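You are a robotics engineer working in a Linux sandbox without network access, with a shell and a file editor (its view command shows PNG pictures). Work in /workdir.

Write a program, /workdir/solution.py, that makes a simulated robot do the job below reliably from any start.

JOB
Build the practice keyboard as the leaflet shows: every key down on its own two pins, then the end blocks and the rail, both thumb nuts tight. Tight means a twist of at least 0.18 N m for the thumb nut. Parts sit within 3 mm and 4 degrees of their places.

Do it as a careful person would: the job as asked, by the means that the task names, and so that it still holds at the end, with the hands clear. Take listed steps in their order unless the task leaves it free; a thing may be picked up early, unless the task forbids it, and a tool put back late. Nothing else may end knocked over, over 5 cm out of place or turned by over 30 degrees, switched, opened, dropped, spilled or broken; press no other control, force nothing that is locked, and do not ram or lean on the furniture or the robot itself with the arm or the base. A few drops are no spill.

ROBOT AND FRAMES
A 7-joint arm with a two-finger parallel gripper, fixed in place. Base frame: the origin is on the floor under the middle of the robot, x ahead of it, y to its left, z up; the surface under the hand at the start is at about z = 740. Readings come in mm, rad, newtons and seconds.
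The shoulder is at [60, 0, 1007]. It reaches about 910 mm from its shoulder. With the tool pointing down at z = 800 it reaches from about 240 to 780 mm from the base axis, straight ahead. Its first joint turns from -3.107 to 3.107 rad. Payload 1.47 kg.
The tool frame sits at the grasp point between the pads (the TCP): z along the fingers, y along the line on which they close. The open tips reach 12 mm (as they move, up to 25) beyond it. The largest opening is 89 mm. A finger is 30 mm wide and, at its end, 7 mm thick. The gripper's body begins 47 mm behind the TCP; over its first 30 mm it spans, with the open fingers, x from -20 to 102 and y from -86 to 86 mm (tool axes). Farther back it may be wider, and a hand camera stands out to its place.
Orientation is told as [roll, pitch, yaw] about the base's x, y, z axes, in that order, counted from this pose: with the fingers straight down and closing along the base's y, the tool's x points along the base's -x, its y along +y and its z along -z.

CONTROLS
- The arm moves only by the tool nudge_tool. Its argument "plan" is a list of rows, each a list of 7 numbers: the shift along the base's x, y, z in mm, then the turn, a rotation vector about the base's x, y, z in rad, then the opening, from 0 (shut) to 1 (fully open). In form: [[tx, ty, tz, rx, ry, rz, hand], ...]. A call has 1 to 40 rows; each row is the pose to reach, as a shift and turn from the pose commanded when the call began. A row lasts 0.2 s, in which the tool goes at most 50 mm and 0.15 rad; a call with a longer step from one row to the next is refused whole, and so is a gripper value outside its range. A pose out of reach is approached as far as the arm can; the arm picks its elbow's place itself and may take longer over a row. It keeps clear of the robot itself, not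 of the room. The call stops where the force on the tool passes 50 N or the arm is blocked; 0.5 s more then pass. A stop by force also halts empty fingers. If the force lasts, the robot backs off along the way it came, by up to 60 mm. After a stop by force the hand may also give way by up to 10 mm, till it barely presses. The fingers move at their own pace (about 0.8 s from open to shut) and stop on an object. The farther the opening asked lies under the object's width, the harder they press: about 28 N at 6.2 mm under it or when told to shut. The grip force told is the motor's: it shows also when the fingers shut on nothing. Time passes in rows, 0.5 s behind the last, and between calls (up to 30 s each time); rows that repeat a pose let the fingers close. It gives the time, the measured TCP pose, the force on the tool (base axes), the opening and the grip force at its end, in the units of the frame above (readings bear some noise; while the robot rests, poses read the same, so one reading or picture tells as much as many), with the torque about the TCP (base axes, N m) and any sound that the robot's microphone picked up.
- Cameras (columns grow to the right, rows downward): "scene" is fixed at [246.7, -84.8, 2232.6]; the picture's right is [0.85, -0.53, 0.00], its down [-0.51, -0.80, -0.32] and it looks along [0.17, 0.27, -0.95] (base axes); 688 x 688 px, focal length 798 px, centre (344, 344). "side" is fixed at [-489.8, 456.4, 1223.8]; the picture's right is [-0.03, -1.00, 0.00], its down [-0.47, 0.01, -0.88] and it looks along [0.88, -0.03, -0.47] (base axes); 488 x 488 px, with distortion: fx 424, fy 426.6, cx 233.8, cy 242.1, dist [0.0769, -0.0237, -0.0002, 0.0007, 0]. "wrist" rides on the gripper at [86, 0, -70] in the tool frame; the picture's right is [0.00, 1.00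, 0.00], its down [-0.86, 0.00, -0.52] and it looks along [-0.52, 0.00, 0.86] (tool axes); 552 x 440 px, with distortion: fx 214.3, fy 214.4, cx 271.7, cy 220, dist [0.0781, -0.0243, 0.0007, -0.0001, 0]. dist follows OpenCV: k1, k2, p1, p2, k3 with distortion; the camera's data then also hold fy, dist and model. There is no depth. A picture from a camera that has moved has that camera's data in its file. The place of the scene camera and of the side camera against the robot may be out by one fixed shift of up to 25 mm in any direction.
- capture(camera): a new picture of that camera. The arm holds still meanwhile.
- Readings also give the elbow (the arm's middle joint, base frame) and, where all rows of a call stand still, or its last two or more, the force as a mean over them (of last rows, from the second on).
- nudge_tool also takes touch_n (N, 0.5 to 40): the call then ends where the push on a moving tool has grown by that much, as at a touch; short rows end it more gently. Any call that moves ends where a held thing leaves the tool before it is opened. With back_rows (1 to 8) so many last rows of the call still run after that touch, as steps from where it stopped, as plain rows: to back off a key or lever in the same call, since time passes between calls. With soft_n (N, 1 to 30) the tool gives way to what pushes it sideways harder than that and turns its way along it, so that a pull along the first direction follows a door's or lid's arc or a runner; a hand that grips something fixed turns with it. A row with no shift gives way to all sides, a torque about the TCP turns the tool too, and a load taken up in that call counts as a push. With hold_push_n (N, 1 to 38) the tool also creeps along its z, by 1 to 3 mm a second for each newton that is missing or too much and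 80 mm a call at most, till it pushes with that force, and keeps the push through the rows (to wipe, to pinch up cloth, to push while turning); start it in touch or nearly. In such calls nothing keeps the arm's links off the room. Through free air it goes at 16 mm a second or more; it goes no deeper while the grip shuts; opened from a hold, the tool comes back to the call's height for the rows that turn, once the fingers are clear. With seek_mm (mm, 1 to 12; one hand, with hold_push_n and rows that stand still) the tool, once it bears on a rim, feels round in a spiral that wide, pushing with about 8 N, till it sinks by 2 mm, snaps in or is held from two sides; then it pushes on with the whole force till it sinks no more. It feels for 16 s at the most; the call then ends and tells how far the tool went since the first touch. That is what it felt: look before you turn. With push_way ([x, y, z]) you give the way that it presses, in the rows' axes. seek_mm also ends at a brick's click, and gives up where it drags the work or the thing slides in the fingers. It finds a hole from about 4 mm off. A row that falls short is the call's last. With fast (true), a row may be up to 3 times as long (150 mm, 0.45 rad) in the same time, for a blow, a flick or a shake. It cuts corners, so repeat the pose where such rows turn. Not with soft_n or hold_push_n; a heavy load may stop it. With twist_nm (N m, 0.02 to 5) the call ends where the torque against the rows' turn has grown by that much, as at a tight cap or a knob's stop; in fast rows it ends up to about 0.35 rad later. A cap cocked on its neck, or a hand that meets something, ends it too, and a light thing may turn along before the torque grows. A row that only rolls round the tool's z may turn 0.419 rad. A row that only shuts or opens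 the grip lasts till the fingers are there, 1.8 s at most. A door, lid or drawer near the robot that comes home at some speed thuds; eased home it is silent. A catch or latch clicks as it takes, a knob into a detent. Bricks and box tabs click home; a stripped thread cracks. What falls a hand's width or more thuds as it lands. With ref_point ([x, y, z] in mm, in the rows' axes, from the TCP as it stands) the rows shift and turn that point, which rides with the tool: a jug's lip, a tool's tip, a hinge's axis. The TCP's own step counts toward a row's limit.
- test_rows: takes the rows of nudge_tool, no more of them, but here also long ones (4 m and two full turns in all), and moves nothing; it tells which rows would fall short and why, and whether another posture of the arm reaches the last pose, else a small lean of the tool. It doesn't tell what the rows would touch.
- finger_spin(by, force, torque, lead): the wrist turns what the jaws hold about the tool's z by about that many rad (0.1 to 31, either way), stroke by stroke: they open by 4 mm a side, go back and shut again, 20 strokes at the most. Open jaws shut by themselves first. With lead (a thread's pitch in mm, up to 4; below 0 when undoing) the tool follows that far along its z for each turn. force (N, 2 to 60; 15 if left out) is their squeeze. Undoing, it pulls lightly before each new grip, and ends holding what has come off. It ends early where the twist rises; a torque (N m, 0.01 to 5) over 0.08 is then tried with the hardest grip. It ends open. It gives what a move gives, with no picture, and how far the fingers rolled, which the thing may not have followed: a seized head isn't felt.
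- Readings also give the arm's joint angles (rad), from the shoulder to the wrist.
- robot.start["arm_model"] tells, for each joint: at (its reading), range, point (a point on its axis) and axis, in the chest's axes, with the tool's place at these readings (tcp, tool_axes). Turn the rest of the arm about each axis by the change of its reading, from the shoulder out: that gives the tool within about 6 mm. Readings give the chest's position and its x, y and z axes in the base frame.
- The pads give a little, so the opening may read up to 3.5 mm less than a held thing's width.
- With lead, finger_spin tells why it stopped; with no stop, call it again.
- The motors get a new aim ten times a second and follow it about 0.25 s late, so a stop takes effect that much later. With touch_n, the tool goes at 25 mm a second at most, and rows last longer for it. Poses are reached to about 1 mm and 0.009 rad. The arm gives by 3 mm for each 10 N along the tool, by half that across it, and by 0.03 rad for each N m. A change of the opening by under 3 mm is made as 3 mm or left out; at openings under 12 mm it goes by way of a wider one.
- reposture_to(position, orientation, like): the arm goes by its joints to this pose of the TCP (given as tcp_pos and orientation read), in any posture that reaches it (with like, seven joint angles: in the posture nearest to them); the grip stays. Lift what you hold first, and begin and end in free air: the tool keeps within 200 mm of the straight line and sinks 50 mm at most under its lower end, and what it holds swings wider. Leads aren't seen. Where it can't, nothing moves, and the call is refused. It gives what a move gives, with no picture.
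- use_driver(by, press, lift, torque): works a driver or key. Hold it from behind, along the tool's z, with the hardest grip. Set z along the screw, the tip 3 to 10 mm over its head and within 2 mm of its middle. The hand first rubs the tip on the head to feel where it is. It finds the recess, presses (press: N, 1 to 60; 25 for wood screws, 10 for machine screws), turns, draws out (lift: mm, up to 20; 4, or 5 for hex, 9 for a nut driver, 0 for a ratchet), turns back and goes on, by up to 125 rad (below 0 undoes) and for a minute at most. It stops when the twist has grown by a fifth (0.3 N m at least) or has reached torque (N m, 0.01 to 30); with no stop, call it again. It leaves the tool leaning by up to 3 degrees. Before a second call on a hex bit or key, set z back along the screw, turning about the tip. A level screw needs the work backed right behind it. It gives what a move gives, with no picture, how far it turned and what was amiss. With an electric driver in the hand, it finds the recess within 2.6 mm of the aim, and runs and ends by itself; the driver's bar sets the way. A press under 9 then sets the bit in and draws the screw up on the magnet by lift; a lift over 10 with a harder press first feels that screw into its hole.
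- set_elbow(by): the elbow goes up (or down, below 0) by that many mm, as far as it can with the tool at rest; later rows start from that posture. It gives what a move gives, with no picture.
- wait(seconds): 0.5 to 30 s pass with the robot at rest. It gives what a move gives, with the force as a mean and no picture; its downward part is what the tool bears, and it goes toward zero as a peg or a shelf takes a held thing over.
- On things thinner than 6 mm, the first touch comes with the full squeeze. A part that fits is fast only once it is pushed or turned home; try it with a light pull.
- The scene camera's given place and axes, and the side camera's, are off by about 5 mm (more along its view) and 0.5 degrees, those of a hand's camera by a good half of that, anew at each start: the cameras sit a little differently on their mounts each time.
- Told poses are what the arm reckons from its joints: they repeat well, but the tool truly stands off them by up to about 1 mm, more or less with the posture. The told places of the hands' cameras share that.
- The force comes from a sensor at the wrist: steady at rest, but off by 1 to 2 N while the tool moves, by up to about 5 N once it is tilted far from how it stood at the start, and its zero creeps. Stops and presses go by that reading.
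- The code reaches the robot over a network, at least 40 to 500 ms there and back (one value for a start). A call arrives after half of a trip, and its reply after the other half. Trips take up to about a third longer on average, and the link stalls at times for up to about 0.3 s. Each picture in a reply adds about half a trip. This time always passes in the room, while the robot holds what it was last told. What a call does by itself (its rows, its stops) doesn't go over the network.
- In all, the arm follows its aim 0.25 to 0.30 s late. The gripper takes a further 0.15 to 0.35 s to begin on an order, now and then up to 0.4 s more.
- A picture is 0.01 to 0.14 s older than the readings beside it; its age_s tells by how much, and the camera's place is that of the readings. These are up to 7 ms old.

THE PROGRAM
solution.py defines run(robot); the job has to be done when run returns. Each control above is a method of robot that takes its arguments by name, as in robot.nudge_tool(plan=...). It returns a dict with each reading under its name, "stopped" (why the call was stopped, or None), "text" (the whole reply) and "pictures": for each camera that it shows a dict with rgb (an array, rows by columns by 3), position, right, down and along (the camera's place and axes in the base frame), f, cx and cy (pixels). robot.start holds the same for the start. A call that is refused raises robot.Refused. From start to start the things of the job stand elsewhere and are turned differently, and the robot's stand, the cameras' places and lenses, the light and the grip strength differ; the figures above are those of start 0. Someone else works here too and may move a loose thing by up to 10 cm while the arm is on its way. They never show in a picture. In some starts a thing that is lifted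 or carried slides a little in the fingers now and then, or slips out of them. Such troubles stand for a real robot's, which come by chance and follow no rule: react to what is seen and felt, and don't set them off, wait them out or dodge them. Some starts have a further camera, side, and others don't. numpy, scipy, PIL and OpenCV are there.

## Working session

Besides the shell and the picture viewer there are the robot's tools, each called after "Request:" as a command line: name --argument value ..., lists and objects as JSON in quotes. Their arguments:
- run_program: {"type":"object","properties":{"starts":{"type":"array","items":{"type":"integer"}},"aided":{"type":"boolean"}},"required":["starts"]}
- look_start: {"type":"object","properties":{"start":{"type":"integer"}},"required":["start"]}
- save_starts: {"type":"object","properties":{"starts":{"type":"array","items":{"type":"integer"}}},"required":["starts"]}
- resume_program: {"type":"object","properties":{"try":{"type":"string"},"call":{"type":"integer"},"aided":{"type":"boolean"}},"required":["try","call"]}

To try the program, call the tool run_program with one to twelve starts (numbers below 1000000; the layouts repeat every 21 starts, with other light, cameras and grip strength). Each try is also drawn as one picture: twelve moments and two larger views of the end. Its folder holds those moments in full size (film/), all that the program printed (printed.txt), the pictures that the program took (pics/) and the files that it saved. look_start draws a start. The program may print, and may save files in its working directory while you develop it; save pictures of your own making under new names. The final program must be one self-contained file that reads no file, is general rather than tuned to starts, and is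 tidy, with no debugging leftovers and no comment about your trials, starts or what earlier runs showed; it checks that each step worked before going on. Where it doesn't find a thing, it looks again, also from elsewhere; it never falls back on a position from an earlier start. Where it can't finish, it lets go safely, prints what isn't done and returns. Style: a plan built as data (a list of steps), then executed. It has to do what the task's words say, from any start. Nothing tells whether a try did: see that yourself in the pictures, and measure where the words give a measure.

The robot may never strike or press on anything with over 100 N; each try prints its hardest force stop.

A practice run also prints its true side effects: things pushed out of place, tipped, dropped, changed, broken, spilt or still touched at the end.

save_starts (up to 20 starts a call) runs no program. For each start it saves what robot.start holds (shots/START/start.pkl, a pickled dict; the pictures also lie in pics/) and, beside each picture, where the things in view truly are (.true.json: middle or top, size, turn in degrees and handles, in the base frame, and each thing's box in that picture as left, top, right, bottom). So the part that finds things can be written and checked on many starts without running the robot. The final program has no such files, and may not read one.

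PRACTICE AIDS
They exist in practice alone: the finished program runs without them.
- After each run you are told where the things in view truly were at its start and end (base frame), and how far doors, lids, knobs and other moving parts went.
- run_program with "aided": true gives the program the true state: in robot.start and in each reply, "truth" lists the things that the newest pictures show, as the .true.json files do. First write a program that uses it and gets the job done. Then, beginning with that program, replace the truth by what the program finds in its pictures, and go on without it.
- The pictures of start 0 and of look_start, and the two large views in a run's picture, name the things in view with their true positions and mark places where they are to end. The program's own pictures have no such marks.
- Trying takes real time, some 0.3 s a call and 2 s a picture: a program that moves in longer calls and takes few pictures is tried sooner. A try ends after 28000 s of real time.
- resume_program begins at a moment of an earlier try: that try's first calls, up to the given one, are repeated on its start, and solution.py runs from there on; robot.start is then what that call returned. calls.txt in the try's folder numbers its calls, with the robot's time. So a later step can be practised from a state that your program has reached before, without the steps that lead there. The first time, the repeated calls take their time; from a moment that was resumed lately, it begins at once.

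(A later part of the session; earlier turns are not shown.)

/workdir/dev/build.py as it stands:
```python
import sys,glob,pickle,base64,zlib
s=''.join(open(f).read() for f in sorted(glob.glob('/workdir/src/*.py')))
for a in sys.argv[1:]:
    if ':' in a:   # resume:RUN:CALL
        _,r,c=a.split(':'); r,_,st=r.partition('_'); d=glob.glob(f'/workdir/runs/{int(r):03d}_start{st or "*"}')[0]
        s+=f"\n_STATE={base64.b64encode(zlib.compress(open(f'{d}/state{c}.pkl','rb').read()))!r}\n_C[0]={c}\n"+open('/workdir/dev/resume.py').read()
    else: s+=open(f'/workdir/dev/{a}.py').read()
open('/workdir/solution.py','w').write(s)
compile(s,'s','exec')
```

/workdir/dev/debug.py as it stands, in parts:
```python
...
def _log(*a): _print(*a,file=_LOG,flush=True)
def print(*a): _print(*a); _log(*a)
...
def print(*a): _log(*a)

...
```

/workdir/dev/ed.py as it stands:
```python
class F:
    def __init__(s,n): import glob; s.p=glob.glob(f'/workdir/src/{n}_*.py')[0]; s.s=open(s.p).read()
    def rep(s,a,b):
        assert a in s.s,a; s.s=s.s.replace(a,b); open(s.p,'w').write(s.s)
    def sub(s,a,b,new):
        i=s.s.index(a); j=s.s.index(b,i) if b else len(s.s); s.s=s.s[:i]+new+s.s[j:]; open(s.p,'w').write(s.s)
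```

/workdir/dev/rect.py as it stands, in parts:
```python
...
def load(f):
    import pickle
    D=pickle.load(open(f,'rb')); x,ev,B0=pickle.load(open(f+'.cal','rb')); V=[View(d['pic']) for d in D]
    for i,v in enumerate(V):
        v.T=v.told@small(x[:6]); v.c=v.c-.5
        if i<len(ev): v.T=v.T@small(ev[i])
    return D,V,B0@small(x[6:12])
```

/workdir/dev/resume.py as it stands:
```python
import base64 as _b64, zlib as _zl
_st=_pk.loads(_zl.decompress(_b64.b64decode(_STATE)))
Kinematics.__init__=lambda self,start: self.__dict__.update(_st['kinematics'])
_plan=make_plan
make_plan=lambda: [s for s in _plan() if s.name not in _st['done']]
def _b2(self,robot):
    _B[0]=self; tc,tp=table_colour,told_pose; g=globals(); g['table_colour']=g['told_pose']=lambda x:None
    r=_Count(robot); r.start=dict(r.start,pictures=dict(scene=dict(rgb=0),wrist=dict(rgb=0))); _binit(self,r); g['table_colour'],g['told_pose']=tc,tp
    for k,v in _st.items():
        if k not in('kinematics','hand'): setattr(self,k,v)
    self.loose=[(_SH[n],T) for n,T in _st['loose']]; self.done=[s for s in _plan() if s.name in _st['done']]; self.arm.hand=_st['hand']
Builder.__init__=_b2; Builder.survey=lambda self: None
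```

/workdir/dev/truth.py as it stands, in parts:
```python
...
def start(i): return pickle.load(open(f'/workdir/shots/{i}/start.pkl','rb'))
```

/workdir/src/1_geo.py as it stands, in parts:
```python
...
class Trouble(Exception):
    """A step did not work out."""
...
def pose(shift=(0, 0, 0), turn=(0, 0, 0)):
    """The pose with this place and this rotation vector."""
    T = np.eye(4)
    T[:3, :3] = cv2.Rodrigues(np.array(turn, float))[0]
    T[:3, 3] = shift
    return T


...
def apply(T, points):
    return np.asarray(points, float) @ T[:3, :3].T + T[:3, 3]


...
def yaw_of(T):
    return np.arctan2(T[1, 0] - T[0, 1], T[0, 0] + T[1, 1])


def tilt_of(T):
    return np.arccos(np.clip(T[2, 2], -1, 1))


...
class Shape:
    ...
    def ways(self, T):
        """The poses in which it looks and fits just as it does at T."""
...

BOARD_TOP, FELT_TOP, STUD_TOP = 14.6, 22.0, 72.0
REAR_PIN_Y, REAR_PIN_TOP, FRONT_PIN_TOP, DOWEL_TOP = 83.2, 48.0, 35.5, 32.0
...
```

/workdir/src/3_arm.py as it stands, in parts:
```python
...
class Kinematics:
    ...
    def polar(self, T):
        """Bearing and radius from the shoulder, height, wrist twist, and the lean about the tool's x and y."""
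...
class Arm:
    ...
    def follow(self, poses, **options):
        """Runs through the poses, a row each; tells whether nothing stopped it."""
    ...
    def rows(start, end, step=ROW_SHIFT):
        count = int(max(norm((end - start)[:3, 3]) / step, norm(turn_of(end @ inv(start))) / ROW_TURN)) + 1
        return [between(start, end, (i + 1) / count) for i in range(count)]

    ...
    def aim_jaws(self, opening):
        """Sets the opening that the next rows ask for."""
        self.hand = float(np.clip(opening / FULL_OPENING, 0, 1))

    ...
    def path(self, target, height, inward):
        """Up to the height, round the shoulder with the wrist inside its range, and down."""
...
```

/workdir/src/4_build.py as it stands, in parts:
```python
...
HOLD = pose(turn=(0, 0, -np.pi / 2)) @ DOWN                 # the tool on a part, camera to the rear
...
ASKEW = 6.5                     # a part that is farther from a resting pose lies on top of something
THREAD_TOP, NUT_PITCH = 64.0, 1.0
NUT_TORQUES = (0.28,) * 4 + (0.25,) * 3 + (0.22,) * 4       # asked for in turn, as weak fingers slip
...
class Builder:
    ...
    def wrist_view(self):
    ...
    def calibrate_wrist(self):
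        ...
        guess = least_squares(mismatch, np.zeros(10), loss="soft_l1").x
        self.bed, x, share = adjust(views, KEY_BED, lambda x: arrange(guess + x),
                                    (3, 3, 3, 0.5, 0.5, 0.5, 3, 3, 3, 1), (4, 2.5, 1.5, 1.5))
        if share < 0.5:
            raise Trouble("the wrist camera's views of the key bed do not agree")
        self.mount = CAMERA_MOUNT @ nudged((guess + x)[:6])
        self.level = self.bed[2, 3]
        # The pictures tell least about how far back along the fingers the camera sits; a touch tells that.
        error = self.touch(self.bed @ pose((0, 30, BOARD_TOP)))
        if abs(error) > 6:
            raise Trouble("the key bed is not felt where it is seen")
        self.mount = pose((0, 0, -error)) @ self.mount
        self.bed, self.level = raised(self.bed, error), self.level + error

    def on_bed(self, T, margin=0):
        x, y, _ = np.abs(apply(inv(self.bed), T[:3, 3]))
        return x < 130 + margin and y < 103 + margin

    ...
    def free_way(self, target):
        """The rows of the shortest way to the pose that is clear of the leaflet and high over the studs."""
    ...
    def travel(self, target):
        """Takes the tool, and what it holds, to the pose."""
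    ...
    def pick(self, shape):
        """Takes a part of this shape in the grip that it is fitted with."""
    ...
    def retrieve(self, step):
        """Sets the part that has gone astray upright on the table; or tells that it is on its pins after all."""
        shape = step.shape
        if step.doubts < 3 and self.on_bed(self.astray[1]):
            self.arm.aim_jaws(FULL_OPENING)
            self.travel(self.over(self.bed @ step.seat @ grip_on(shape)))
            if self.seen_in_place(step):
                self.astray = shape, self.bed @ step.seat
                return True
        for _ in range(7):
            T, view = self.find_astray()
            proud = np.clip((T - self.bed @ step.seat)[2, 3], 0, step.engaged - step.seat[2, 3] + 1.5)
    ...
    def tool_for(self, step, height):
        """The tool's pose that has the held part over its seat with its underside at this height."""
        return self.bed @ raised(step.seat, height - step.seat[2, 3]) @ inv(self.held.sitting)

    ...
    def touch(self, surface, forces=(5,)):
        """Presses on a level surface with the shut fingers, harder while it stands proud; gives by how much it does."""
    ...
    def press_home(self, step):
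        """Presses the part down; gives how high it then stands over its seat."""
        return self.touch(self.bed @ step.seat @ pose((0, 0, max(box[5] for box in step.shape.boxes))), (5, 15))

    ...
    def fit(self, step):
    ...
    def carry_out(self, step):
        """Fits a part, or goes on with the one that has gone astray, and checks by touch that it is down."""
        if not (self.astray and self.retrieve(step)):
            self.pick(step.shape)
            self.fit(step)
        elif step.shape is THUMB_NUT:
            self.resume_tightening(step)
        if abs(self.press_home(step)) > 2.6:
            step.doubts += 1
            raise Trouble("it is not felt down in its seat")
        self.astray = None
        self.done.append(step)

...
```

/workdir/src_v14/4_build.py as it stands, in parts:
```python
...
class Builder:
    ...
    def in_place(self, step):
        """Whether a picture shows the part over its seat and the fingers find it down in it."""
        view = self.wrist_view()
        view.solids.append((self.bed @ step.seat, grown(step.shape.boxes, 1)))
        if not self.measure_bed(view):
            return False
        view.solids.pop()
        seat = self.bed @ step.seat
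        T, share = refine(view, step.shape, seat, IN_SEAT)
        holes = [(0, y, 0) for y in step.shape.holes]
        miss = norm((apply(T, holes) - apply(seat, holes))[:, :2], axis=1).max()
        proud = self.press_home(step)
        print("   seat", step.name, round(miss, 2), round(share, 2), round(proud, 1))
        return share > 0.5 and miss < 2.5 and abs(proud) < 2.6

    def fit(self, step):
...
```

Request:
run_program --starts '[13,6,1]'

```text
start 13: the program ran to its end; ended at 1930 s after 803 calls; force stops 1, the hardest at 50 N; side effects: none; picture: runs/021_start13/film.png
truly, at the start (base frame, mm): key bed middle [537.0, -43.0, 776.0], turned 86.0 degrees; red dot piano key middle [435.0, 220.0, 750.0], turned -177.0 degrees; orange dot piano key middle [602.0, -326.0, 750.0], turned -166.0 degrees; yellow dot piano key middle [338.0, -314.0, 750.0], turned -4.0 degrees; green dot piano key middle [578.0, 235.0, 750.0], turned -9.0 degrees; blue dot piano key middle [265.0, 215.0, 750.0], turned 179.0 degrees; purple dot piano key middle [397.0, -318.0, 750.0], turned -2.0 degrees; pink dot piano key middle [334.0, 338.0, 750.0], turned 2.0 degrees; wide red dot piano key middle [801.0, -305.0, 750.0], turned 69.0 degrees; black piano key middle [615.0, 491.0, 755.0], turned 19.0 degrees; black piano key middle [495.0, 232.0, 755.0], turned 163.0 degrees; black piano key middle [283.0, -341.0, 755.0], turned 3.0 degrees; black piano key middle [526.0, -483.0, 755.0], turned -62.0 degrees; black piano key middle [501.0, -299.0, 755.0], turned 33.0 degrees; end block middle [542.0, 366.0, 755.0], turned -90.0 degrees; end block middle [609.0, -564.0, 755.0], turned -88.0 degrees
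truly, at the end (base frame, mm): key bed middle [537.0, -43.0, 776.0], turned 86.0 degrees; red dot piano key middle [531.0, -125.0, 772.0], turned 86.0 degrees; orange dot piano key middle [533.0, -102.0, 772.0], turned 86.0 degrees; yellow dot piano key middle [535.0, -79.0, 772.0], turned 86.0 degrees; green dot piano key middle [536.0, -55.0, 772.0], turned 86.0 degrees; blue dot piano key middle [537.0, -32.0, 772.0], turned 86.0 degrees; purple dot piano key middle [539.0, -8.0, 772.0], turned 86.0 degrees; pink dot piano key middle [541.0, 15.0, 772.0], turned 86.0 degrees; wide red dot piano key middle [543.0, 38.0, 772.0], turned 86.0 degrees; black piano key middle [515.0, 9.0, 777.0], turned 86.0 degrees; black piano key middle [508.0, -86.0, 777.0], turned 86.0 degrees; black piano key middle [511.0, -45.0, 777.0], turned 86.0 degrees; black piano key middle [512.0, -18.0, 777.0], turned 86.0 degrees; black piano key middle [506.0, -114.0, 777.0], turned 86.0 degrees; end block middle [530.0, -153.0, 770.0], turned 86.0 degrees; end block middle [545.0, 66.0, 770.0], turned 86.0 degrees

start 6: the program ran to its end; ended at 1860 s after 748 calls; force stops 0; side effects: none; picture: runs/021_start6/film.png
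truly, at the start (base frame, mm): key bed middle [413.0, 438.0, 776.0], turned -45.0 degrees; red dot piano key middle [208.0, 588.0, 750.0], turned -157.0 degrees; orange dot piano key middle [589.0, 271.0, 750.0], turned 44.0 degrees; yellow dot piano key middle [283.0, 225.0, 750.0], turned 51.0 degrees; green dot piano key middle [246.0, 682.0, 750.0], turned -135.0 degrees; blue dot piano key middle [20.0, 535.0, 750.0], turned 26.0 degrees; purple dot piano key middle [762.0, 35.0, 750.0], turned -99.0 degrees; pink dot piano key middle [77.0, 695.0, 750.0], turned 139.0 degrees; wide red dot piano key middle [680.0, 300.0, 750.0], turned 43.0 degrees; black piano key middle [132.0, 441.0, 755.0], turned 152.0 degrees; black piano key middle [294.0, 759.0, 755.0], turned -135.0 degrees; black piano key middle [478.0, 89.0, 755.0], turned 49.0 degrees; black piano key middle [562.0, 216.0, 755.0], turned 64.0 degrees; black piano key middle [487.0, 199.0, 755.0], turned 58.0 degrees; end block middle [3.0, 739.0, 755.0], turned -41.0 degrees; end block middle [873.0, 166.0, 755.0], turned -154.0 degrees
truly, at the end (base frame, mm): key bed middle [413.0, 438.0, 776.0], turned -45.0 degrees; red dot piano key middle [355.0, 497.0, 772.0], turned -45.0 degrees; orange dot piano key middle [372.0, 480.0, 772.0], turned -46.0 degrees; yellow dot piano key middle [388.0, 463.0, 772.0], turned -45.0 degrees; green dot piano key middle [405.0, 446.0, 772.0], turned -46.0 degrees; blue dot piano key middle [421.0, 430.0, 772.0], turned -45.0 degrees; purple dot piano key middle [438.0, 413.0, 772.0], turned -46.0 degrees; pink dot piano key middle [455.0, 396.0, 772.0], turned -45.0 degrees; wide red dot piano key middle [471.0, 379.0, 772.0], turned -45.0 degrees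; black piano key middle [467.0, 421.0, 777.0], turned -45.0 degrees; black piano key middle [429.0, 459.0, 777.0], turned -45.0 degrees; black piano key middle [448.0, 440.0, 777.0], turned -45.0 degrees; black piano key middle [400.0, 488.0, 777.0], turned -46.0 degrees; black piano key middle [380.0, 509.0, 777.0], turned -45.0 degrees; end block middle [336.0, 516.0, 770.0], turned -45.0 degrees; end block middle [490.0, 359.0, 770.0], turned -46.0 degrees

start 1: the program ran to its end; ended at 1650 s after 674 calls; force stops 0; side effects: none; picture: runs/021_start1/film.png
truly, at the start (base frame, mm): key bed middle [570.0, -8.0, 776.0], turned -92.0 degrees; red dot piano key middle [452.0, 286.0, 750.0], turned 14.0 degrees; orange dot piano key middle [589.0, -314.0, 750.0], turned 2.0 degrees; yellow dot piano key middle [442.0, -275.0, 750.0], turned -12.0 degrees; green dot piano key middle [719.0, 244.0, 750.0], turned -176.0 degrees; blue dot piano key middle [372.0, 338.0, 750.0], turned -1.0 degrees; purple dot piano key middle [460.0, -431.0, 750.0], turned 106.0 degrees; pink dot piano key middle [573.0, 269.0, 750.0], turned -157.0 degrees; wide red dot piano key middle [725.0, -259.0, 750.0], turned -5.0 degrees; black piano key middle [558.0, 534.0, 755.0], turned -106.0 degrees; black piano key middle [719.0, 45.0, 755.0], turned 164.0 degrees; black piano key middle [372.0, -260.0, 755.0], turned -165.0 degrees; black piano key middle [659.0, -251.0, 755.0], turned -11.0 degrees; black piano key middle [540.0, -251.0, 755.0], turned 6.0 degrees; end block middle [520.0, 450.0, 755.0], turned -101.0 degrees; end block middle [672.0, -491.0, 755.0], turned 116.0 degrees
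truly, at the end (base frame, mm): key bed middle [570.0, -8.0, 776.0], turned -93.0 degrees; red dot piano key middle [574.0, 74.0, 772.0], turned -93.0 degrees; orange dot piano key middle [573.0, 51.0, 772.0], turned -93.0 degrees; yellow dot piano key middle [572.0, 28.0, 772.0], turned -93.0 degrees; green dot piano key middle [570.0, 4.0, 772.0], turned -93.0 degrees; blue dot piano key middle [570.0, -20.0, 772.0], turned -93.0 degrees; purple dot piano key middle [568.0, -43.0, 772.0], turned -93.0 degrees; pink dot piano key middle [567.0, -66.0, 772.0], turned -93.0 degrees; wide red dot piano key middle [566.0, -90.0, 772.0], turned -93.0 degrees; black piano key middle [593.0, -59.0, 777.0], turned -93.0 degrees; black piano key middle [597.0, -6.0, 777.0], turned -93.0 degrees; black piano key middle [595.0, -33.0, 777.0], turned -93.0 degrees; black piano key middle [598.0, 35.0, 777.0], turned -93.0 degrees; black piano key middle [599.0, 64.0, 777.0], turned -93.0 degrees; end block middle [575.0, 101.0, 770.0], turned -93.0 degrees; end block middle [564.0, -118.0, 770.0], turned -93.0 degrees
```

```bash
cd /workdir && python3 dev/rep.py 21 | cut -c1-900
```

```text
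## 021_start1

  : NOTE touch error 1.7 level 739.1
  key A@155: 43 sightings | 44 sightings | rp | rp
  key B@186: SLID [-0.0, -0.2, 2.5] [-0.018, -0.0, -0.001] opening 12.0 view 55
  key C sharp@239: DROP 249 | NOTE found 68 black key 2.09 [717.0, 47.0, 7.0] up [-1.0, 0.0, -0.05] yaw -107 s 7 | NOTE take for rest [1] [0.15, 666.15, 768.84, -1.12, -0.0, 0.0] 31.2 | NOTE found 75 black key 2.28 [669.0, 207.0, 9.0] up [-0.99, -0.0, -0.15] yaw -160 s 7 | NOTE take for rest [4] [0.34, 601.2, 772.02, -0.0, -0.0, 0.79] 20.0 | rp | NOTE take for rest [0] [0.59, 481.61, 850.51, -1.51, -0.0, -0.79] 12.1 | rp | rp | NOTE found 85 black key 1.09 [465.0, 264.0, 0.0] up [-0.02, -0.01, 1.0] yaw 170 s 7 | SLID [0.1, 1.1, 1.4] [0.017, 0.001, -0.001] opening 12.0 view 93
  key D sharp@354: SLID [0.1, 0.5, -2.8] [0.009, 0.0, -0.001] opening 11.3 view 99
  key A sharp@431: SLID [-0.2, -0.4, -2.7] [0.013, -0.0, -0.002] opening 11.3 view 127
  right end block@505: 137 sightings | 141 sightings | rp | 142 sightings | 149 sightings | SLID [0.0, -1.7, -5.5] [-0.07, 0.001, 0.0] opening 29.9 view 158 | SLID [-0.4, -0.4, 2.1] [-0.011, -0.001, -0.003] opening 29.9 view 160
  left thumb nut@612: 19.0 | 15.7 | 2.54T | 0.01T
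  right thumb nut@643: 18.8 | 15.7 | 3.19T | 0.01T
  seats 18 max miss 1.27 min share 0.69 proud -1.1 -0.0  last right thumb nut call 643 t 1430.2 real 1423 | The keyboard is built.
## 021_start13

  : rp | rp | NOTE touch error 1.0 level 739.4
  key C@20: rp
  key E@72: 22 sightings | 23 sightings | rp | rp
  key F@103: DROP 113 | rp | NOTE found 33 F 1.98 [575.0, 236.0, -0.0] up [0.05, -0.0, 1.0] yaw 80 s 7
  key G@155: rp | rp | rp
  key high C@236: rp | rp
  key C sharp@284: SLID [0.4, 0.2, 2.8] [-0.019, 0.001, 0.0] opening 12.1 view 79
  key D sharp@311: SLID [0.1, -0.0, 2.4] [-0.013, 0.001, 0.003] opening 12.1 view 87
  key F sharp@338: SLID [-0.1, -0.1, 2.1] [-0.016, -0.0, -0.002] opening 12.1 view 95
  key G sharp@367: DROP 377 | NOTE found 100 black key 1.81 [530.0, -498.0, 9.0] up [0.98, 0.01, -0.21] yaw -154 s 7 | NOTE take for rest [3] [-0.79, 706.09, 768.54, -1.24, -0.0, 0.0] 31.2 | NOTE found 107 black key 2.09 [575.0, -441.0, 8.0] up [-0.99, 0.01, -0.13] yaw -40 s 7 | NOTE take for rest [1] [-0.73, 682.96, 768.54, -0.03, -0.0, 0.0] 31.2 | NOTE found 114 black key 2.28 [522.0, -400.0, 9.0] up [-0.98, -0.0, -0.19] yaw 39 s 7 | NOTE take for rest [4] [-0.65, 628.74, 771.72, 1.8, -0.0, 0.79] 20.0 | NOTE take for rest [0] [-0.59, 495.3, 850.21, -1.29, -0.0, -0.79] 12.1 | NOTE found 124 black key 1.14 [473.0, -272.0, 1.0] up [0.0, -0.0, 1.0] yaw -171 s 6 | SLID [0.3, -0.1, 2.6] [-0.031, 0.001, -0.002] opening 12.1 view 130 | DROP 483 | ('it is not felt down in its seat',) 1025.4 call 491 | ('it is not felt down in its seat',) 1038.7 call 498 | rp | rp | NOTE found 134 black key 0.83
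  key A sharp@546: SLID [0.1, 0.1, 1.6] [-0.011, 0.0, 0.002] opening 12.1 view 159
  left end block@591: reached 39.4 k0 | reached 47.3 k1 | reached 68.9 k2 | SLID [0.0, 0.9, -0.1] [0.033, 0.001, 0.001] opening 30.0 view 169 | reached 21.1 k3 | ! 1309.3 call 634 [jaws, let_go] row 1: the force on the tool passed its limit at 50 N (the readings are from after the stop) [ 53
  right end block@641: SLID [0.3, -2.5, -0.3] [0.007, -0.0, -0.003] opening 30.0 view 180
  left thumb nut@715: 18.5 | 15.7 | 3.84T | 0.01T
  right thumb nut@746: reached 70.0 k0 | reached 70.5 k1 | reached 70.2 k2 | reached 70.3 k3 | reached 63.3 k4 | 18.3 | 15.8 | 3.84T | 0.01T
  seats 20 max miss 1.18 min share 0.51 proud -7.3 0.3  last right thumb nut call 746 t 1680.8 real 1684 | The keyboard is built.
## 021_start6

  : NOTE touch error 1.0 level 739.5
  key C@19: ! 68.5 call 29 [move, take]  [heard: thud] [213.2 590.3 875.9]  | NOTE not measured 11 | DROP 31 | NOTE found 12 C 2.11 [217.0, 592.0, 0.0] up [-0.03, -0.01, 1.0] yaw -60 s 8
  key B@201: DROP 211 | NOTE found 60 B 2.13 [59.0, 707.0, 7.0] up [-1.0, 0.0, -0.03] yaw -140 s 6 | NOTE take for rest [1] [1.58, 716.3, 770.36, 0.88, -0.0, 0.1] 20.0 | NOTE found 67 B 2.41 [257.0, 650.0, 7.0] up [-1.0, 0.0, -0.04] yaw -80 s 7 | NOTE take for rest [4] [1.25, 625.92, 771.72, -0.49, -0.0, 0.79] 20.0 | rp | rp | rp | ('the grip is 0 mm wide instead of 20',) 534.3 call 251 | NOTE found 71 B 2.29 [210.0, 711.0, 7.0] up [-1.0, 0.0, -0.02] yaw -82 s 8 | NOTE found 75 B 2.39 [209.0, 710.0, 7.0] up [-1.0, 0.0, -0.05] yaw -82 s 6 | NOTE take for rest [4] [1.35, 670.69, 771.72, -0.36, -0.0, 0.79] 20.0 | DROP 276 | rp | rp | NOTE found 80 B 2.19 [693.0, 161.0, -0.0] up [-0.04, -0.0, 1.0] yaw -75 s 7
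  key C sharp@341: rp | SLID [-0.1, 0.8, 1.4] [0.015, 0.001, -0.001] opening 12.0 view 101
  key A sharp@462: 131 sightings
  right end block@536: 164 sightings | rp | rp | rp
  rail@618: DROP 628 | NOTE found 180 rail 2.55 [290.0, 299.0, 12.0] up [0.1, 0.0, -0.99] yaw -42 s 8
  left thumb nut@666: 18.8 | 15.5 | 3.87T | 0.01T
  right thumb nut@714: 18.8 | 15.7 | 3.19T | 0.01T
  seats 18 max miss 1.68 min share 0.54 proud -1.3 -0.4  last right thumb nut call 714 t 1638.2 real 1572 | The keyboard is built.
```

View /workdir/runs/021_start13/film.png

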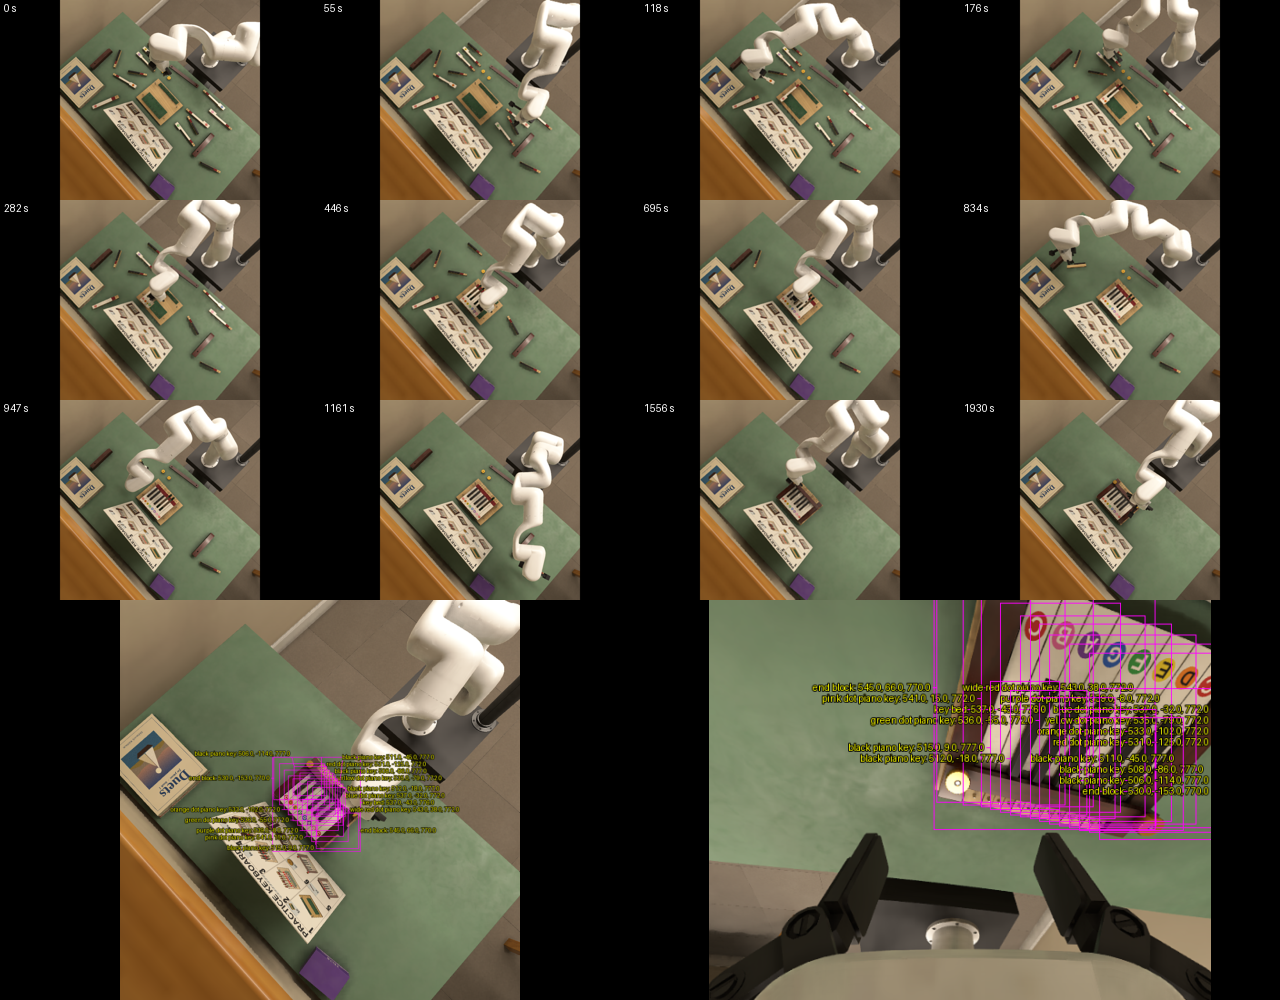

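```bash
cd /workdir && cp -r src src_v21; awk '/call 48[0-9]/,/call 520/' runs/021_start13/log.txt | cut -c1-220 | head -50; echo ......; awk '/== step left end block/,/== step right end block/' runs/021_start13/log.txt | cut -c1-230
```

```text
    view 130 held_view t 1007.6 call 482
      fit 130 measure_held black key [0.32, 0.45, -0.31, 0.0, 0.04, -0.31] 0.8
      fit 130 measure_held black key [0.35, -0.06, 2.61, -3.15, 0.05, -0.22] 0.98
      SLID [0.3, -0.1, 2.6] [-0.031, 0.001, -0.002] opening 12.1 view 130
      ! 1010.0 call 483 ['travel', 'hover'] stopped in row 5: the held thing left the tool ['heard: thud'] [ 524.6 -116.7  875.7] [-0.4, 0.1, -0.7] 0.0
      TROUBLE ('the way was cut short: stopped in row 5: the held thing left the tool; the commanded pose is now the measured one',) 1010.0 call 483
key G sharp: the way was cut short: stopped in row 5: the held thing left the tool; the commanded pose is now the measured one
      travel 1 [-0.04, 464.52, 875.44, -3.1, -0.0, 0.0] dq [-0.3, -0.1, 0.3, 0.0, -0.1, -0.0, 0.1]
    view 131 seen_in_place t 1015.8 call 487
      fit 131 measure_bed keyboard [-0.06, 1.48, 0.02, -0.04, 0.09, 0.4] 0.8
      fit 131 seen_in_place black key [-0.17, 0.6, 0.47, 0.07, -0.0, 0.1] 0.55
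      travel 1 [-0.04, 452.95, 875.44, -3.1, -0.0, 0.0] dq [-0.3, -0.2, 0.3, 0.0, -0.2, -0.0, 0.2]
   seat key G sharp 0.64 0.55 -7.3
      TROUBLE ('it is not felt down in its seat',) 1025.4 call 491
key G sharp: it is not felt down in its seat
      travel 1 [-0.04, 462.94, 875.44, -3.1, -0.0, 0.0] dq [-0.1, -0.1, 0.2, 0.0, -0.1, -0.0, 0.1]
    view 132 seen_in_place t 1029.2 call 494
      fit 132 measure_bed keyboard [0.32, -0.46, -0.19, -0.05, 0.06, -0.04] 0.81
      fit 132 seen_in_place black key [0.19, 0.26, 0.23, 0.02, 0.0, 0.78] 0.51
      travel 1 [-0.04, 453.43, 875.44, -3.1, -0.0, 0.0] dq [-0.3, -0.2, 0.3, 0.0, -0.2, -0.0, 0.2]
   seat key G sharp 0.64 0.51 -6.9
      TROUBLE ('it is not felt down in its seat',) 1038.7 call 498
key G sharp: it is not felt down in its seat
      travel 1 [-0.04, 463.42, 875.44, -3.1, -0.0, 0.0] dq [-0.1, -0.1, 0.2, 0.0, -0.1, -0.0, 0.1]
    view 133 seen_in_place t 1042.7 call 501
      fit 133 measure_bed keyboard [-0.23, 0.31, -0.01, -0.03, 0.09, 0.1] 0.78
      fit 133 seen_in_place black key [0.26, -0.06, -0.03, -0.03, 0.0, 0.93] 0.48
      reposture [1.0, -0.2, -1.2, 2.5, -0.1, 0.7, 2.2] [0.4, -0.2, -0.6, 2.4, 0.0, 0.7, 2.1] [0.4, -0.2, -0.6, 2.4, 0.0, 0.7, 2.1]
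      reposture [0.4, -0.2, -0.6, 2.4, 0.0, 0.7, 2.1] [-0.2, -0.1, 0.0, 2.4, 0.2, 0.8, 2.0] [-0.2, -0.1, -0.0, 2.4, 0.2, 0.8, 2.0]
      travel 4 [-0.12, 419.07, 872.94, 2.21, -0.0, -0.15] dq [0.0, -0.0, -0.0, 0.0, -0.0, -0.0, 0.0]
    view 134 look_around t 1050.8 call 506
      travel 1 [-0.12, 488.44, 872.94, 0.72, -0.0, -0.15] dq [-0.0, -0.0, 0.0, 0.0, -0.0, -0.0, 0.0]
    view 135 look_around t 1054.9 call 508
      travel 1 [0.03, 492.04, 872.94, -0.73, -0.0, -0.15] dq [-0.2, 0.0, 0.2, -0.0, -0.1, 0.0, 0.0]
    view 136 look_around t 1059.0 call 510
      travel 1 [0.06, 423.42, 872.94, -2.21, -0.0, -0.15] dq [-0.3, -0.0, 0.3, -0.0, 0.0, 0.0, -0.0]
    view 137 look_around t 1063.1 call 512
      fit 134 measure_bed keyboard [-0.28, 0.25, 0.47, 0.02, 0.03, 0.06] 0.79
      NOTE found 134 black key 0.83 [502.0, -201.0, -2.0] up [-0.04, 0.02, 1.0] yaw 177 s 8
      travel 1 [-0.34, 455.21, 872.94, -2.21, -0.0, -0.15] dq [-0.1, 0.0, 0.1, 0.0, -0.0, -0.0, 0.0]
    view 138 look_around t 1073.9 call 514
      travel 1 [-0.36, 523.88, 872.94, -0.73, -0.0, -0.15] dq [-0.0, -0.0, 0.0, 0.0, -0.0, 0.0, 0.0]
    view 139 look_around t 1078.0 call 516
      travel 1 [-0.5, 520.26, 872.94, 0.73, -0.0, -0.15] dq [0.2, 0.0, -0.2, -0.0, 0.1, 0.0, -0.1]
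    view 140 look_around t 1082.0 call 518
      travel 1 [-0.51, 450.87, 872.94, 2.22, -0.0, -0.15] dq [0.3, 0.0, -0.3, -0.0, 0.0, 0.0, -0.0]
    view 141 look_around t 1086.1 call 520
......
== step left end block call 591 t 1224.2 real 1056
      travel 1 [0.64, 615.31, 875.44, -2.51, -0.0, 0.0] dq [-0.4, 0.1, 0.6, -0.0, -0.4, 0.1, 0.2]
    view 161 examine t 1228.6 call 593
      fit 161 measure_loose end block [-0.24, -2.88, 0.62, -0.14, 0.01, 0.08] 0.81
      fit 161 measure_loose end block [0.21, -4.38, -0.11, 0.02, -0.01, -0.07] 0.95
      travel 1 [0.66, 597.38, 875.44, 0.66, -0.0, 0.0] dq [-0.0, 0.0, 0.0, -0.0, -0.0, -0.0, 0.0]
    view 162 examine t 1235.3 call 595
      fit 162 measure_loose end block [-0.21, 0.0, -0.52, -0.1, -0.02, 0.15] 0.68
      fit 162 measure_loose end block [0.25, -3.35, 0.35, -0.07, -0.0, 0.06] 0.8
      travel 1 [0.66, 598.22, 875.44, 0.66, -0.0, 0.0] dq [-0.0, 0.0, 0.0, 0.0, -0.0, 0.0, 0.0]
    view 163 take t 1239.4 call 598
      fit 163 take end block [0.22, -1.61, -0.44, 0.33, -0.03, 0.05] 0.94
    view 164 held_view t 1247.8 call 604
      fit 164 measure_held end block [0.24, -0.24, -0.09, -0.04, 0.04, -0.28] 0.87
      travel 1 [-0.31, 502.84, 873.97, 2.91, -0.0, 0.0] dq [0.7, 0.1, -0.7, -0.0, 0.2, 0.0, -0.2]
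    view 165 held_view t 1254.3 call 606
      fit 165 measure_held end block [0.01, 0.2, -0.1, 0.09, 0.05, 0.07] 0.91
      fit 165 measure_bed keyboard [0.57, -0.53, -0.32, -0.01, -0.02, 0.54] 0.72
    view 166 held_view t 1256.3 call 608
      fit 166 measure_held end block [0.04, 0.01, -0.01, 0.1, -0.01, -0.0] 0.92
      fit 166 measure_bed keyboard [0.18, -0.0, -0.45, -0.01, 0.01, 0.03] 0.71
      settle 0 [[0.01, -0.12], [-0.0, -0.29]]
      ! 1264.3 call 609 ['feel_to', 'lower'] stopped in row 33: touch [] [ 539.5 -153.8  826.4] [-1.3, 0.6, -2.0] 30.0
      reached 39.4 k 0 of 23.5
    view 167 held_view t 1268.1 call 612
      fit 167 measure_held end block [-0.0, 0.09, 0.25, 0.18, 0.01, -0.01] 0.93
      fit 167 measure_bed keyboard [0.12, 0.17, -0.68, -0.01, -0.0, 0.15] 0.71
      settle 5 [[0.22, 0.04], [0.2, -0.19]]
      ! 1280.8 call 618 ['feel_to', 'lower'] stopped in row 27: touch [] [ 539.8 -153.   834.1] [-1.5, 0.6, -2.2] 30.0
      reached 47.3 k 1 of 23.5
    view 168 held_view t 1284.2 call 621
      fit 168 measure_held end block [-0.07, 0.24, 0.25, 0.18, -0.02, -0.11] 0.87
      fit 168 measure_bed keyboard [-0.35, -0.6, -0.21, -0.01, 0.0, 0.02] 0.71
      settle 4 [[0.35, 0.05], [0.35, 0.17]]
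      ! 1292.5 call 626 ['feel_to', 'lower'] stopped in row 9: touch [] [ 540.8 -154.5  855.8] [-0.4, 0.4, -2.0] 30.0
      reached 68.9 k 2 of 23.5
    view 169 held_view t 1294.6 call 629
      fit 169 measure_held end block [-0.01, 0.5, 0.14, 0.1, 0.08, 0.38] 0.77
      fit 169 measure_held end block [0.02, 0.93, -0.06, 3.31, 0.09, 0.05] 0.92
      SLID [0.0, 0.9, -0.1] [0.033, 0.001, 0.001] opening 30.0 view 169
      fit 169 measure_bed keyboard [0.27, -0.12, -0.52, -0.04, 0.0, 0.03] 0.71
      settle 1 [[0.05, 0.33], [0.04, 0.22]]
      reached 21.1 k 3 of 23.5
    view 170 held_view t 1307.6 call 633
      fit 170 measure_held end block [0.02, 0.16, 0.15, 0.09, 0.01, -0.04] 0.85
      ! 1309.3 call 634 ['jaws', 'let_go'] stopped in row 1: the force on the tool passed its limit at 50 N (the readings are from after the stop) [] [ 539.8 -153.   808.6] [0.0, 0.2, -0.8] 32.8
    view 171 seen_in_place t 1312.4 call 637
      fit 171 measure_bed keyboard [-0.47, 0.34, -0.21, -0.02, 0.01, -0.17] 0.73
      fit 171 seen_in_place end block [0.33, 0.51, 1.08, 0.14, -0.03, 0.33] 0.75
      travel 1 [-0.31, 494.56, 875.44, 2.9, -0.0, 0.0] dq [0.7, 0.1, -0.8, -0.0, 0.2, 0.0, -0.2]
      ! 1320.1 call 640 ['feel_to', 'touch'] stopped in row 13: touch [] [ 530.4 -152.9  810.4] [-0.2, 0.5, -0.8] 0.0
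   seat left end block 0.72 0.75 0.3
== step right end block call 641 t 1321.7 real 1172
```

```bash
cd /workdir && awk '/== step left thumb nut/,0' runs/021_start13/log.txt | grep -v "^    view\|fingers rolled" | cut -c1-150 | sed 's/^ *//' | head -64; for d in runs/016* runs/018* runs/021*; do python3 - $d <<'E'
import sys,pickle,glob,numpy as np,re
d=sys.argv[1]; fs=glob.glob(d+'/state*.pkl')
if fs:
    st=pickle.load(open(fs[0],'rb')); p=[float(l.split()[-1]) for l in open(d+'/log.txt') if l.startswith('   seat')]
    print(d[5:],round(st['level'],1),'proud med',np.median(p) if p else None,'sum',round(st['level']+np.median(p)-740,1),'mount',np.round(st['mount'][:3,3],1))
E
done
```

```text
== step left thumb nut call 715 t 1464.8 real 1307
travel 1 [-0.35, 328.73, 875.44, -0.07, -0.0, 0.0] dq [0.0, -0.0, -0.0, 0.0, -0.0, -0.0, 0.0]
fit 192 measure_loose thumb nut [-0.33, 0.16, 0.25, 0.01, 0.02, -0.0] 0.96
travel 1 [-0.35, 329.2, 875.44, -0.09, -0.0, 0.0] dq [0.0, -0.0, -0.0, 0.0, -0.0, -0.0, 0.0]
fit 193 take thumb nut [-0.4, -0.11, -0.56, -0.01, 0.0, 0.0] 0.98
fit 194 measure_held thumb nut [0.32, 0.11, -0.0, -0.02, -0.01, -0.0] 1.0
travel 1 [-0.35, 437.99, 855.36, -0.01, -0.0, 0.0] dq [0.0, 0.0, -0.0, -0.0, -0.0, -0.0, 0.0]
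fit 195 measure_held thumb nut [-0.02, 0.15, -0.04, -0.0, -0.02, -0.0] 1.0
fit 195 measure_bed keyboard [0.36, -0.76, 0.15, -0.03, -0.0, -0.12] 0.82
fit 196 measure_held thumb nut [0.04, -0.02, -0.05, 0.0, -0.05, 0.0] 0.98
fit 196 measure_bed keyboard [-0.4, 0.2, -0.04, -0.01, 0.0, -0.2] 0.82
settle 2 [[-0.26, 0.25]]
! 1492.3 call 733 ['feel_to', 'lower'] stopped in row 12: touch [] [ 471.9 -148.9  833. ] [-0.3, 0.7, -0.6] 24.2
reached 64.0 k 0 of 64.0
fit 197 measure_held thumb nut [-0.0, -0.41, -0.09, 0.02, -0.01, 0.0] 1.0
fit 198 measure_bed keyboard [0.11, -0.05, -0.11, -0.06, 0.02, 0.27] 0.86
fit 198 seen_in_place thumb nut [0.01, -0.77, 0.3, -0.04, -0.02, -0.0] 1.0
travel 1 [-0.35, 438.53, 881.59, -0.01, -0.0, 0.0] dq [0.1, -0.0, -0.1, 0.0, 0.0, -0.0, -0.0]
! 1679.4 call 745 ['feel_to', 'touch'] stopped in row 13: touch [] [ 472.9 -149.6  836.4] [-0.4, 0.6, -0.2] 0.0
seat left thumb nut 0.77 1.0 -0.2
== step right thumb nut call 746 t 1680.8 real 1684
travel 1 [-0.53, 349.83, 875.44, -0.0, -0.0, 0.0] dq [0.2, -0.0, -0.2, 0.0, -0.1, 0.0, 0.1]
fit 199 measure_loose thumb nut [-0.34, 0.09, 0.27, 0.01, 0.02, -0.0] 1.0
travel 1 [-0.53, 350.6, 875.44, -0.01, -0.0, 0.0] dq [0.2, -0.0, -0.2, -0.0, -0.1, 0.0, 0.1]
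fit 200 take thumb nut [-0.16, -0.11, -0.33, -0.02, -0.01, -0.0] 1.0
fit 201 measure_held thumb nut [0.25, -0.11, 0.15, -0.03, -0.02, -0.0] 0.95
travel 1 [0.16, 434.44, 855.69, -0.02, -0.0, 0.0] dq [-0.1, -0.0, 0.1, 0.0, -0.0, -0.0, 0.0]
fit 202 measure_held thumb nut [0.01, 0.14, 0.13, -0.03, -0.02, -0.0] 1.0
fit 202 measure_bed keyboard [-0.42, 0.98, -0.13, -0.01, 0.0, -0.2] 0.78
fit 203 measure_held thumb nut [-0.02, 0.09, 0.11, -0.03, -0.03, -0.0] 1.0
fit 203 measure_bed keyboard [-0.11, -0.04, 0.28, -0.01, -0.0, 0.06] 0.77
settle 0 [[-0.01, -0.13]]
! 1703.6 call 762 ['feel_to', 'lower'] stopped in row 8: touch [] [487.8  70.5 840.1] [-1.0, 0.6, -0.8] 24.2
reached 70.0 k 0 of 64.0
fit 204 measure_held thumb nut [0.01, 0.12, 0.12, -0.04, -0.02, -0.0] 1.0
fit 204 measure_bed keyboard [-0.42, -0.18, 0.18, -0.02, 0.0, -0.04] 0.77
settle 3 [[0.21, 0.07]]
! 1712.4 call 769 ['feel_to', 'lower'] stopped in row 8: touch [] [487.9  70.4 840.5] [-1.2, 0.9, -1.1] 24.2
reached 70.5 k 1 of 64.0
fit 205 measure_held thumb nut [-0.0, 0.13, 0.16, -0.04, -0.02, -0.0] 1.0
fit 205 measure_bed keyboard [0.37, 0.14, 0.41, -0.01, -0.0, 0.0] 0.77
settle 3 [[-0.16, -0.17]]
! 1721.1 call 776 ['feel_to', 'lower'] stopped in row 8: touch [] [487.8  71.2 840.4] [-0.9, 0.5, -1.0] 24.2
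reached 70.2 k 2 of 64.0
fit 206 measure_held thumb nut [0.01, 0.14, 0.16, -0.04, -0.02, -0.0] 1.0
fit 206 measure_bed keyboard [0.08, 0.21, 0.12, -0.01, -0.01, 0.03] 0.78
settle 2 [[0.38, 0.09]]
! 1728.6 call 782 ['feel_to', 'lower'] stopped in row 8: touch [] [488.1  70.4 840.2] [-1.4, 0.6, -0.6] 24.2
reached 70.3 k 3 of 64.0
fit 207 measure_held thumb nut [-0.02, 0.17, 0.17, -0.05, -0.02, -0.0] 1.0
fit 207 measure_bed keyboard [-0.04, -0.47, 0.07, -0.01, 0.01, -0.07] 0.78
settle 2 [[-0.25, 0.16]]
! 1737.1 call 788 ['feel_to', 'lower'] stopped in row 13: touch [] [486.7  70.4 833.2] [-0.9, 0.7, -0.7] 24.2
reached 63.3 k 4 of 64.0
fit 208 measure_held thumb nut [0.04, -0.13, 0.09, -0.02, 0.01, -0.0] 1.0
fit 209 measure_bed keyboard [-0.05, 0.53, 0.64, -0.03, 0.05, 0.22] 0.79
fit 209 seen_in_place thumb nut [-0.52, -0.64, 0.1, -0.03, -0.02, -0.0] 1.0
travel 1 [0.16, 433.36, 882.34, -0.02, -0.0, 0.0] dq [-0.1, 0.0, 0.1, 0.0, 0.0, -0.0, -0.0]
! 1925.1 call 800 ['feel_to', 'touch'] stopped in row 13: touch [] [488.2  70.4 836.4] [-0.6, 0.6, 0.2] 0.0
seat right thumb nut 0.82 1.0 -0.9
The keyboard is built.
016_start18 739.9 proud med 0.05 sum -0.1 mount [ 85.2   0.9 -68.5]
016_start3 739.3 proud med 0.1 sum -0.6 mount [ 81.5  -3.3 -68.6]
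016_start7 738.9 proud med 1.0 sum -0.1 mount [ 84.9  -0.6 -62.5]
018_start0 739.8 proud med -0.15 sum -0.3 mount [ 84.    0.6 -63.8]
018_start12 738.1 proud med 2.2 sum 0.3 mount [ 88.3  -2.7 -72.5]
018_start13 739.2 proud med 0.75 sum -0.1 mount [ 86.1  -3.3 -71.8]
018_start2 739.1 proud med 1.0 sum 0.1 mount [ 84.7  -0.9 -65.9]
018_start5 739.8 proud med -0.1 sum -0.3 mount [ 84.6   0.2 -70.6]
018_start6 739.8 proud med 0.1 sum -0.1 mount [ 80.3  -3.4 -66.4]
021_start1 740.7 proud med -0.6499999999999999 sum 0.1 mount [ 88.2   3.2 -72.2]
021_start13 740.4 proud med -0.5 sum -0.1 mount [ 86.1  -2.4 -73.1]
021_start6 740.4 proud med -0.7 sum -0.3 mount [ 79.9  -3.5 -67.2]
```

```bash
cd /workdir && python3 - <<'E'
import sys; sys.path.insert(0,'dev')
from ed import F
f=F(4)
f.rep("error = self.touch(self.bed @ pose((0, 30, BOARD_TOP)))","error = self.touch(self.bed @ pose((0, 30, BOARD_TOP + BOARD_BEVEL)))")
f.rep('''            self.pick(step.shape)
            self.fit(step)
''','''            self.pick(step.shape)
            step.doubts = 0
            self.fit(step)
''')
f.rep('''        if abs(self.press_home(step)) > 2.6:
            step.doubts += 1
''','''        proud = self.press_home(step)
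        if abs(proud) > 2.6:
            step.doubts += 1 if proud > 0 else MOST_DOUBTS
''')
f.rep("step.doubts < 3","step.doubts < MOST_DOUBTS")
f.rep("THREAD_TOP, NUT_PITCH =","MOST_DOUBTS = 3                 # so often a part that stands proud is pressed before it is taken off again\nTHREAD_TOP, NUT_PITCH =")
f=F(1)
f.rep("BOARD_TOP, FELT_TOP, STUD_TOP = 14.6, 22.0, 72.0","BOARD_TOP, BOARD_BEVEL, FELT_TOP, STUD_TOP = 14.6, 0.5, 22.0, 72.0")
E
cat > dev/x_drop.py <<'E'

_fit=Builder.fit; _DROPPED=set()
_WHICH=['key C','key E','key G','key B','key high C','key C sharp','key F sharp','key A sharp','left end block','right end block','rail','left thumb nut','right thumb nut']
def _fit2(self,step):
    if step.name in _WHICH and step.name not in _DROPPED:
        _DROPPED.add(step.name); r=np.random.default_rng(int(abs(self.robot.start['tcp_pos'][1]))+len(_DROPPED)*1000)
        step.seat=min((w for w in step.shape.ways(step.seat) if tilt_of(w)<0.1),key=lambda s:abs(self.kinematics.polar(self.bed@s@HOLD)[3]))
        end=self.tool_for(step,STUD_TOP+14); rows=self.free_way(end)
        on=[i for i,T in enumerate(rows) if self.on_bed(T,15)]; i=int(r.choice(on)); T=rows[i].copy(); T[:2,3]+=r.uniform(-20,20,2)
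        self.travel(T); self.arm.aim_jaws(self.arm.opening+25); self.arm.follow([self.arm.aim]*4)
        _log('      NOTE let fall at',np.round(apply(inv(self.bed),T[:3,3])).tolist(),'yaw',round(float(np.degrees(yaw_of(inv(self.bed)@T@self.held.sitting)))))
        self.wrist_view(); raise Trouble('test')
    _fit(self,step)
Builder.fit=_fit2
E
python3 dev/build.py debug x_drop
```

```text
(no output)
```

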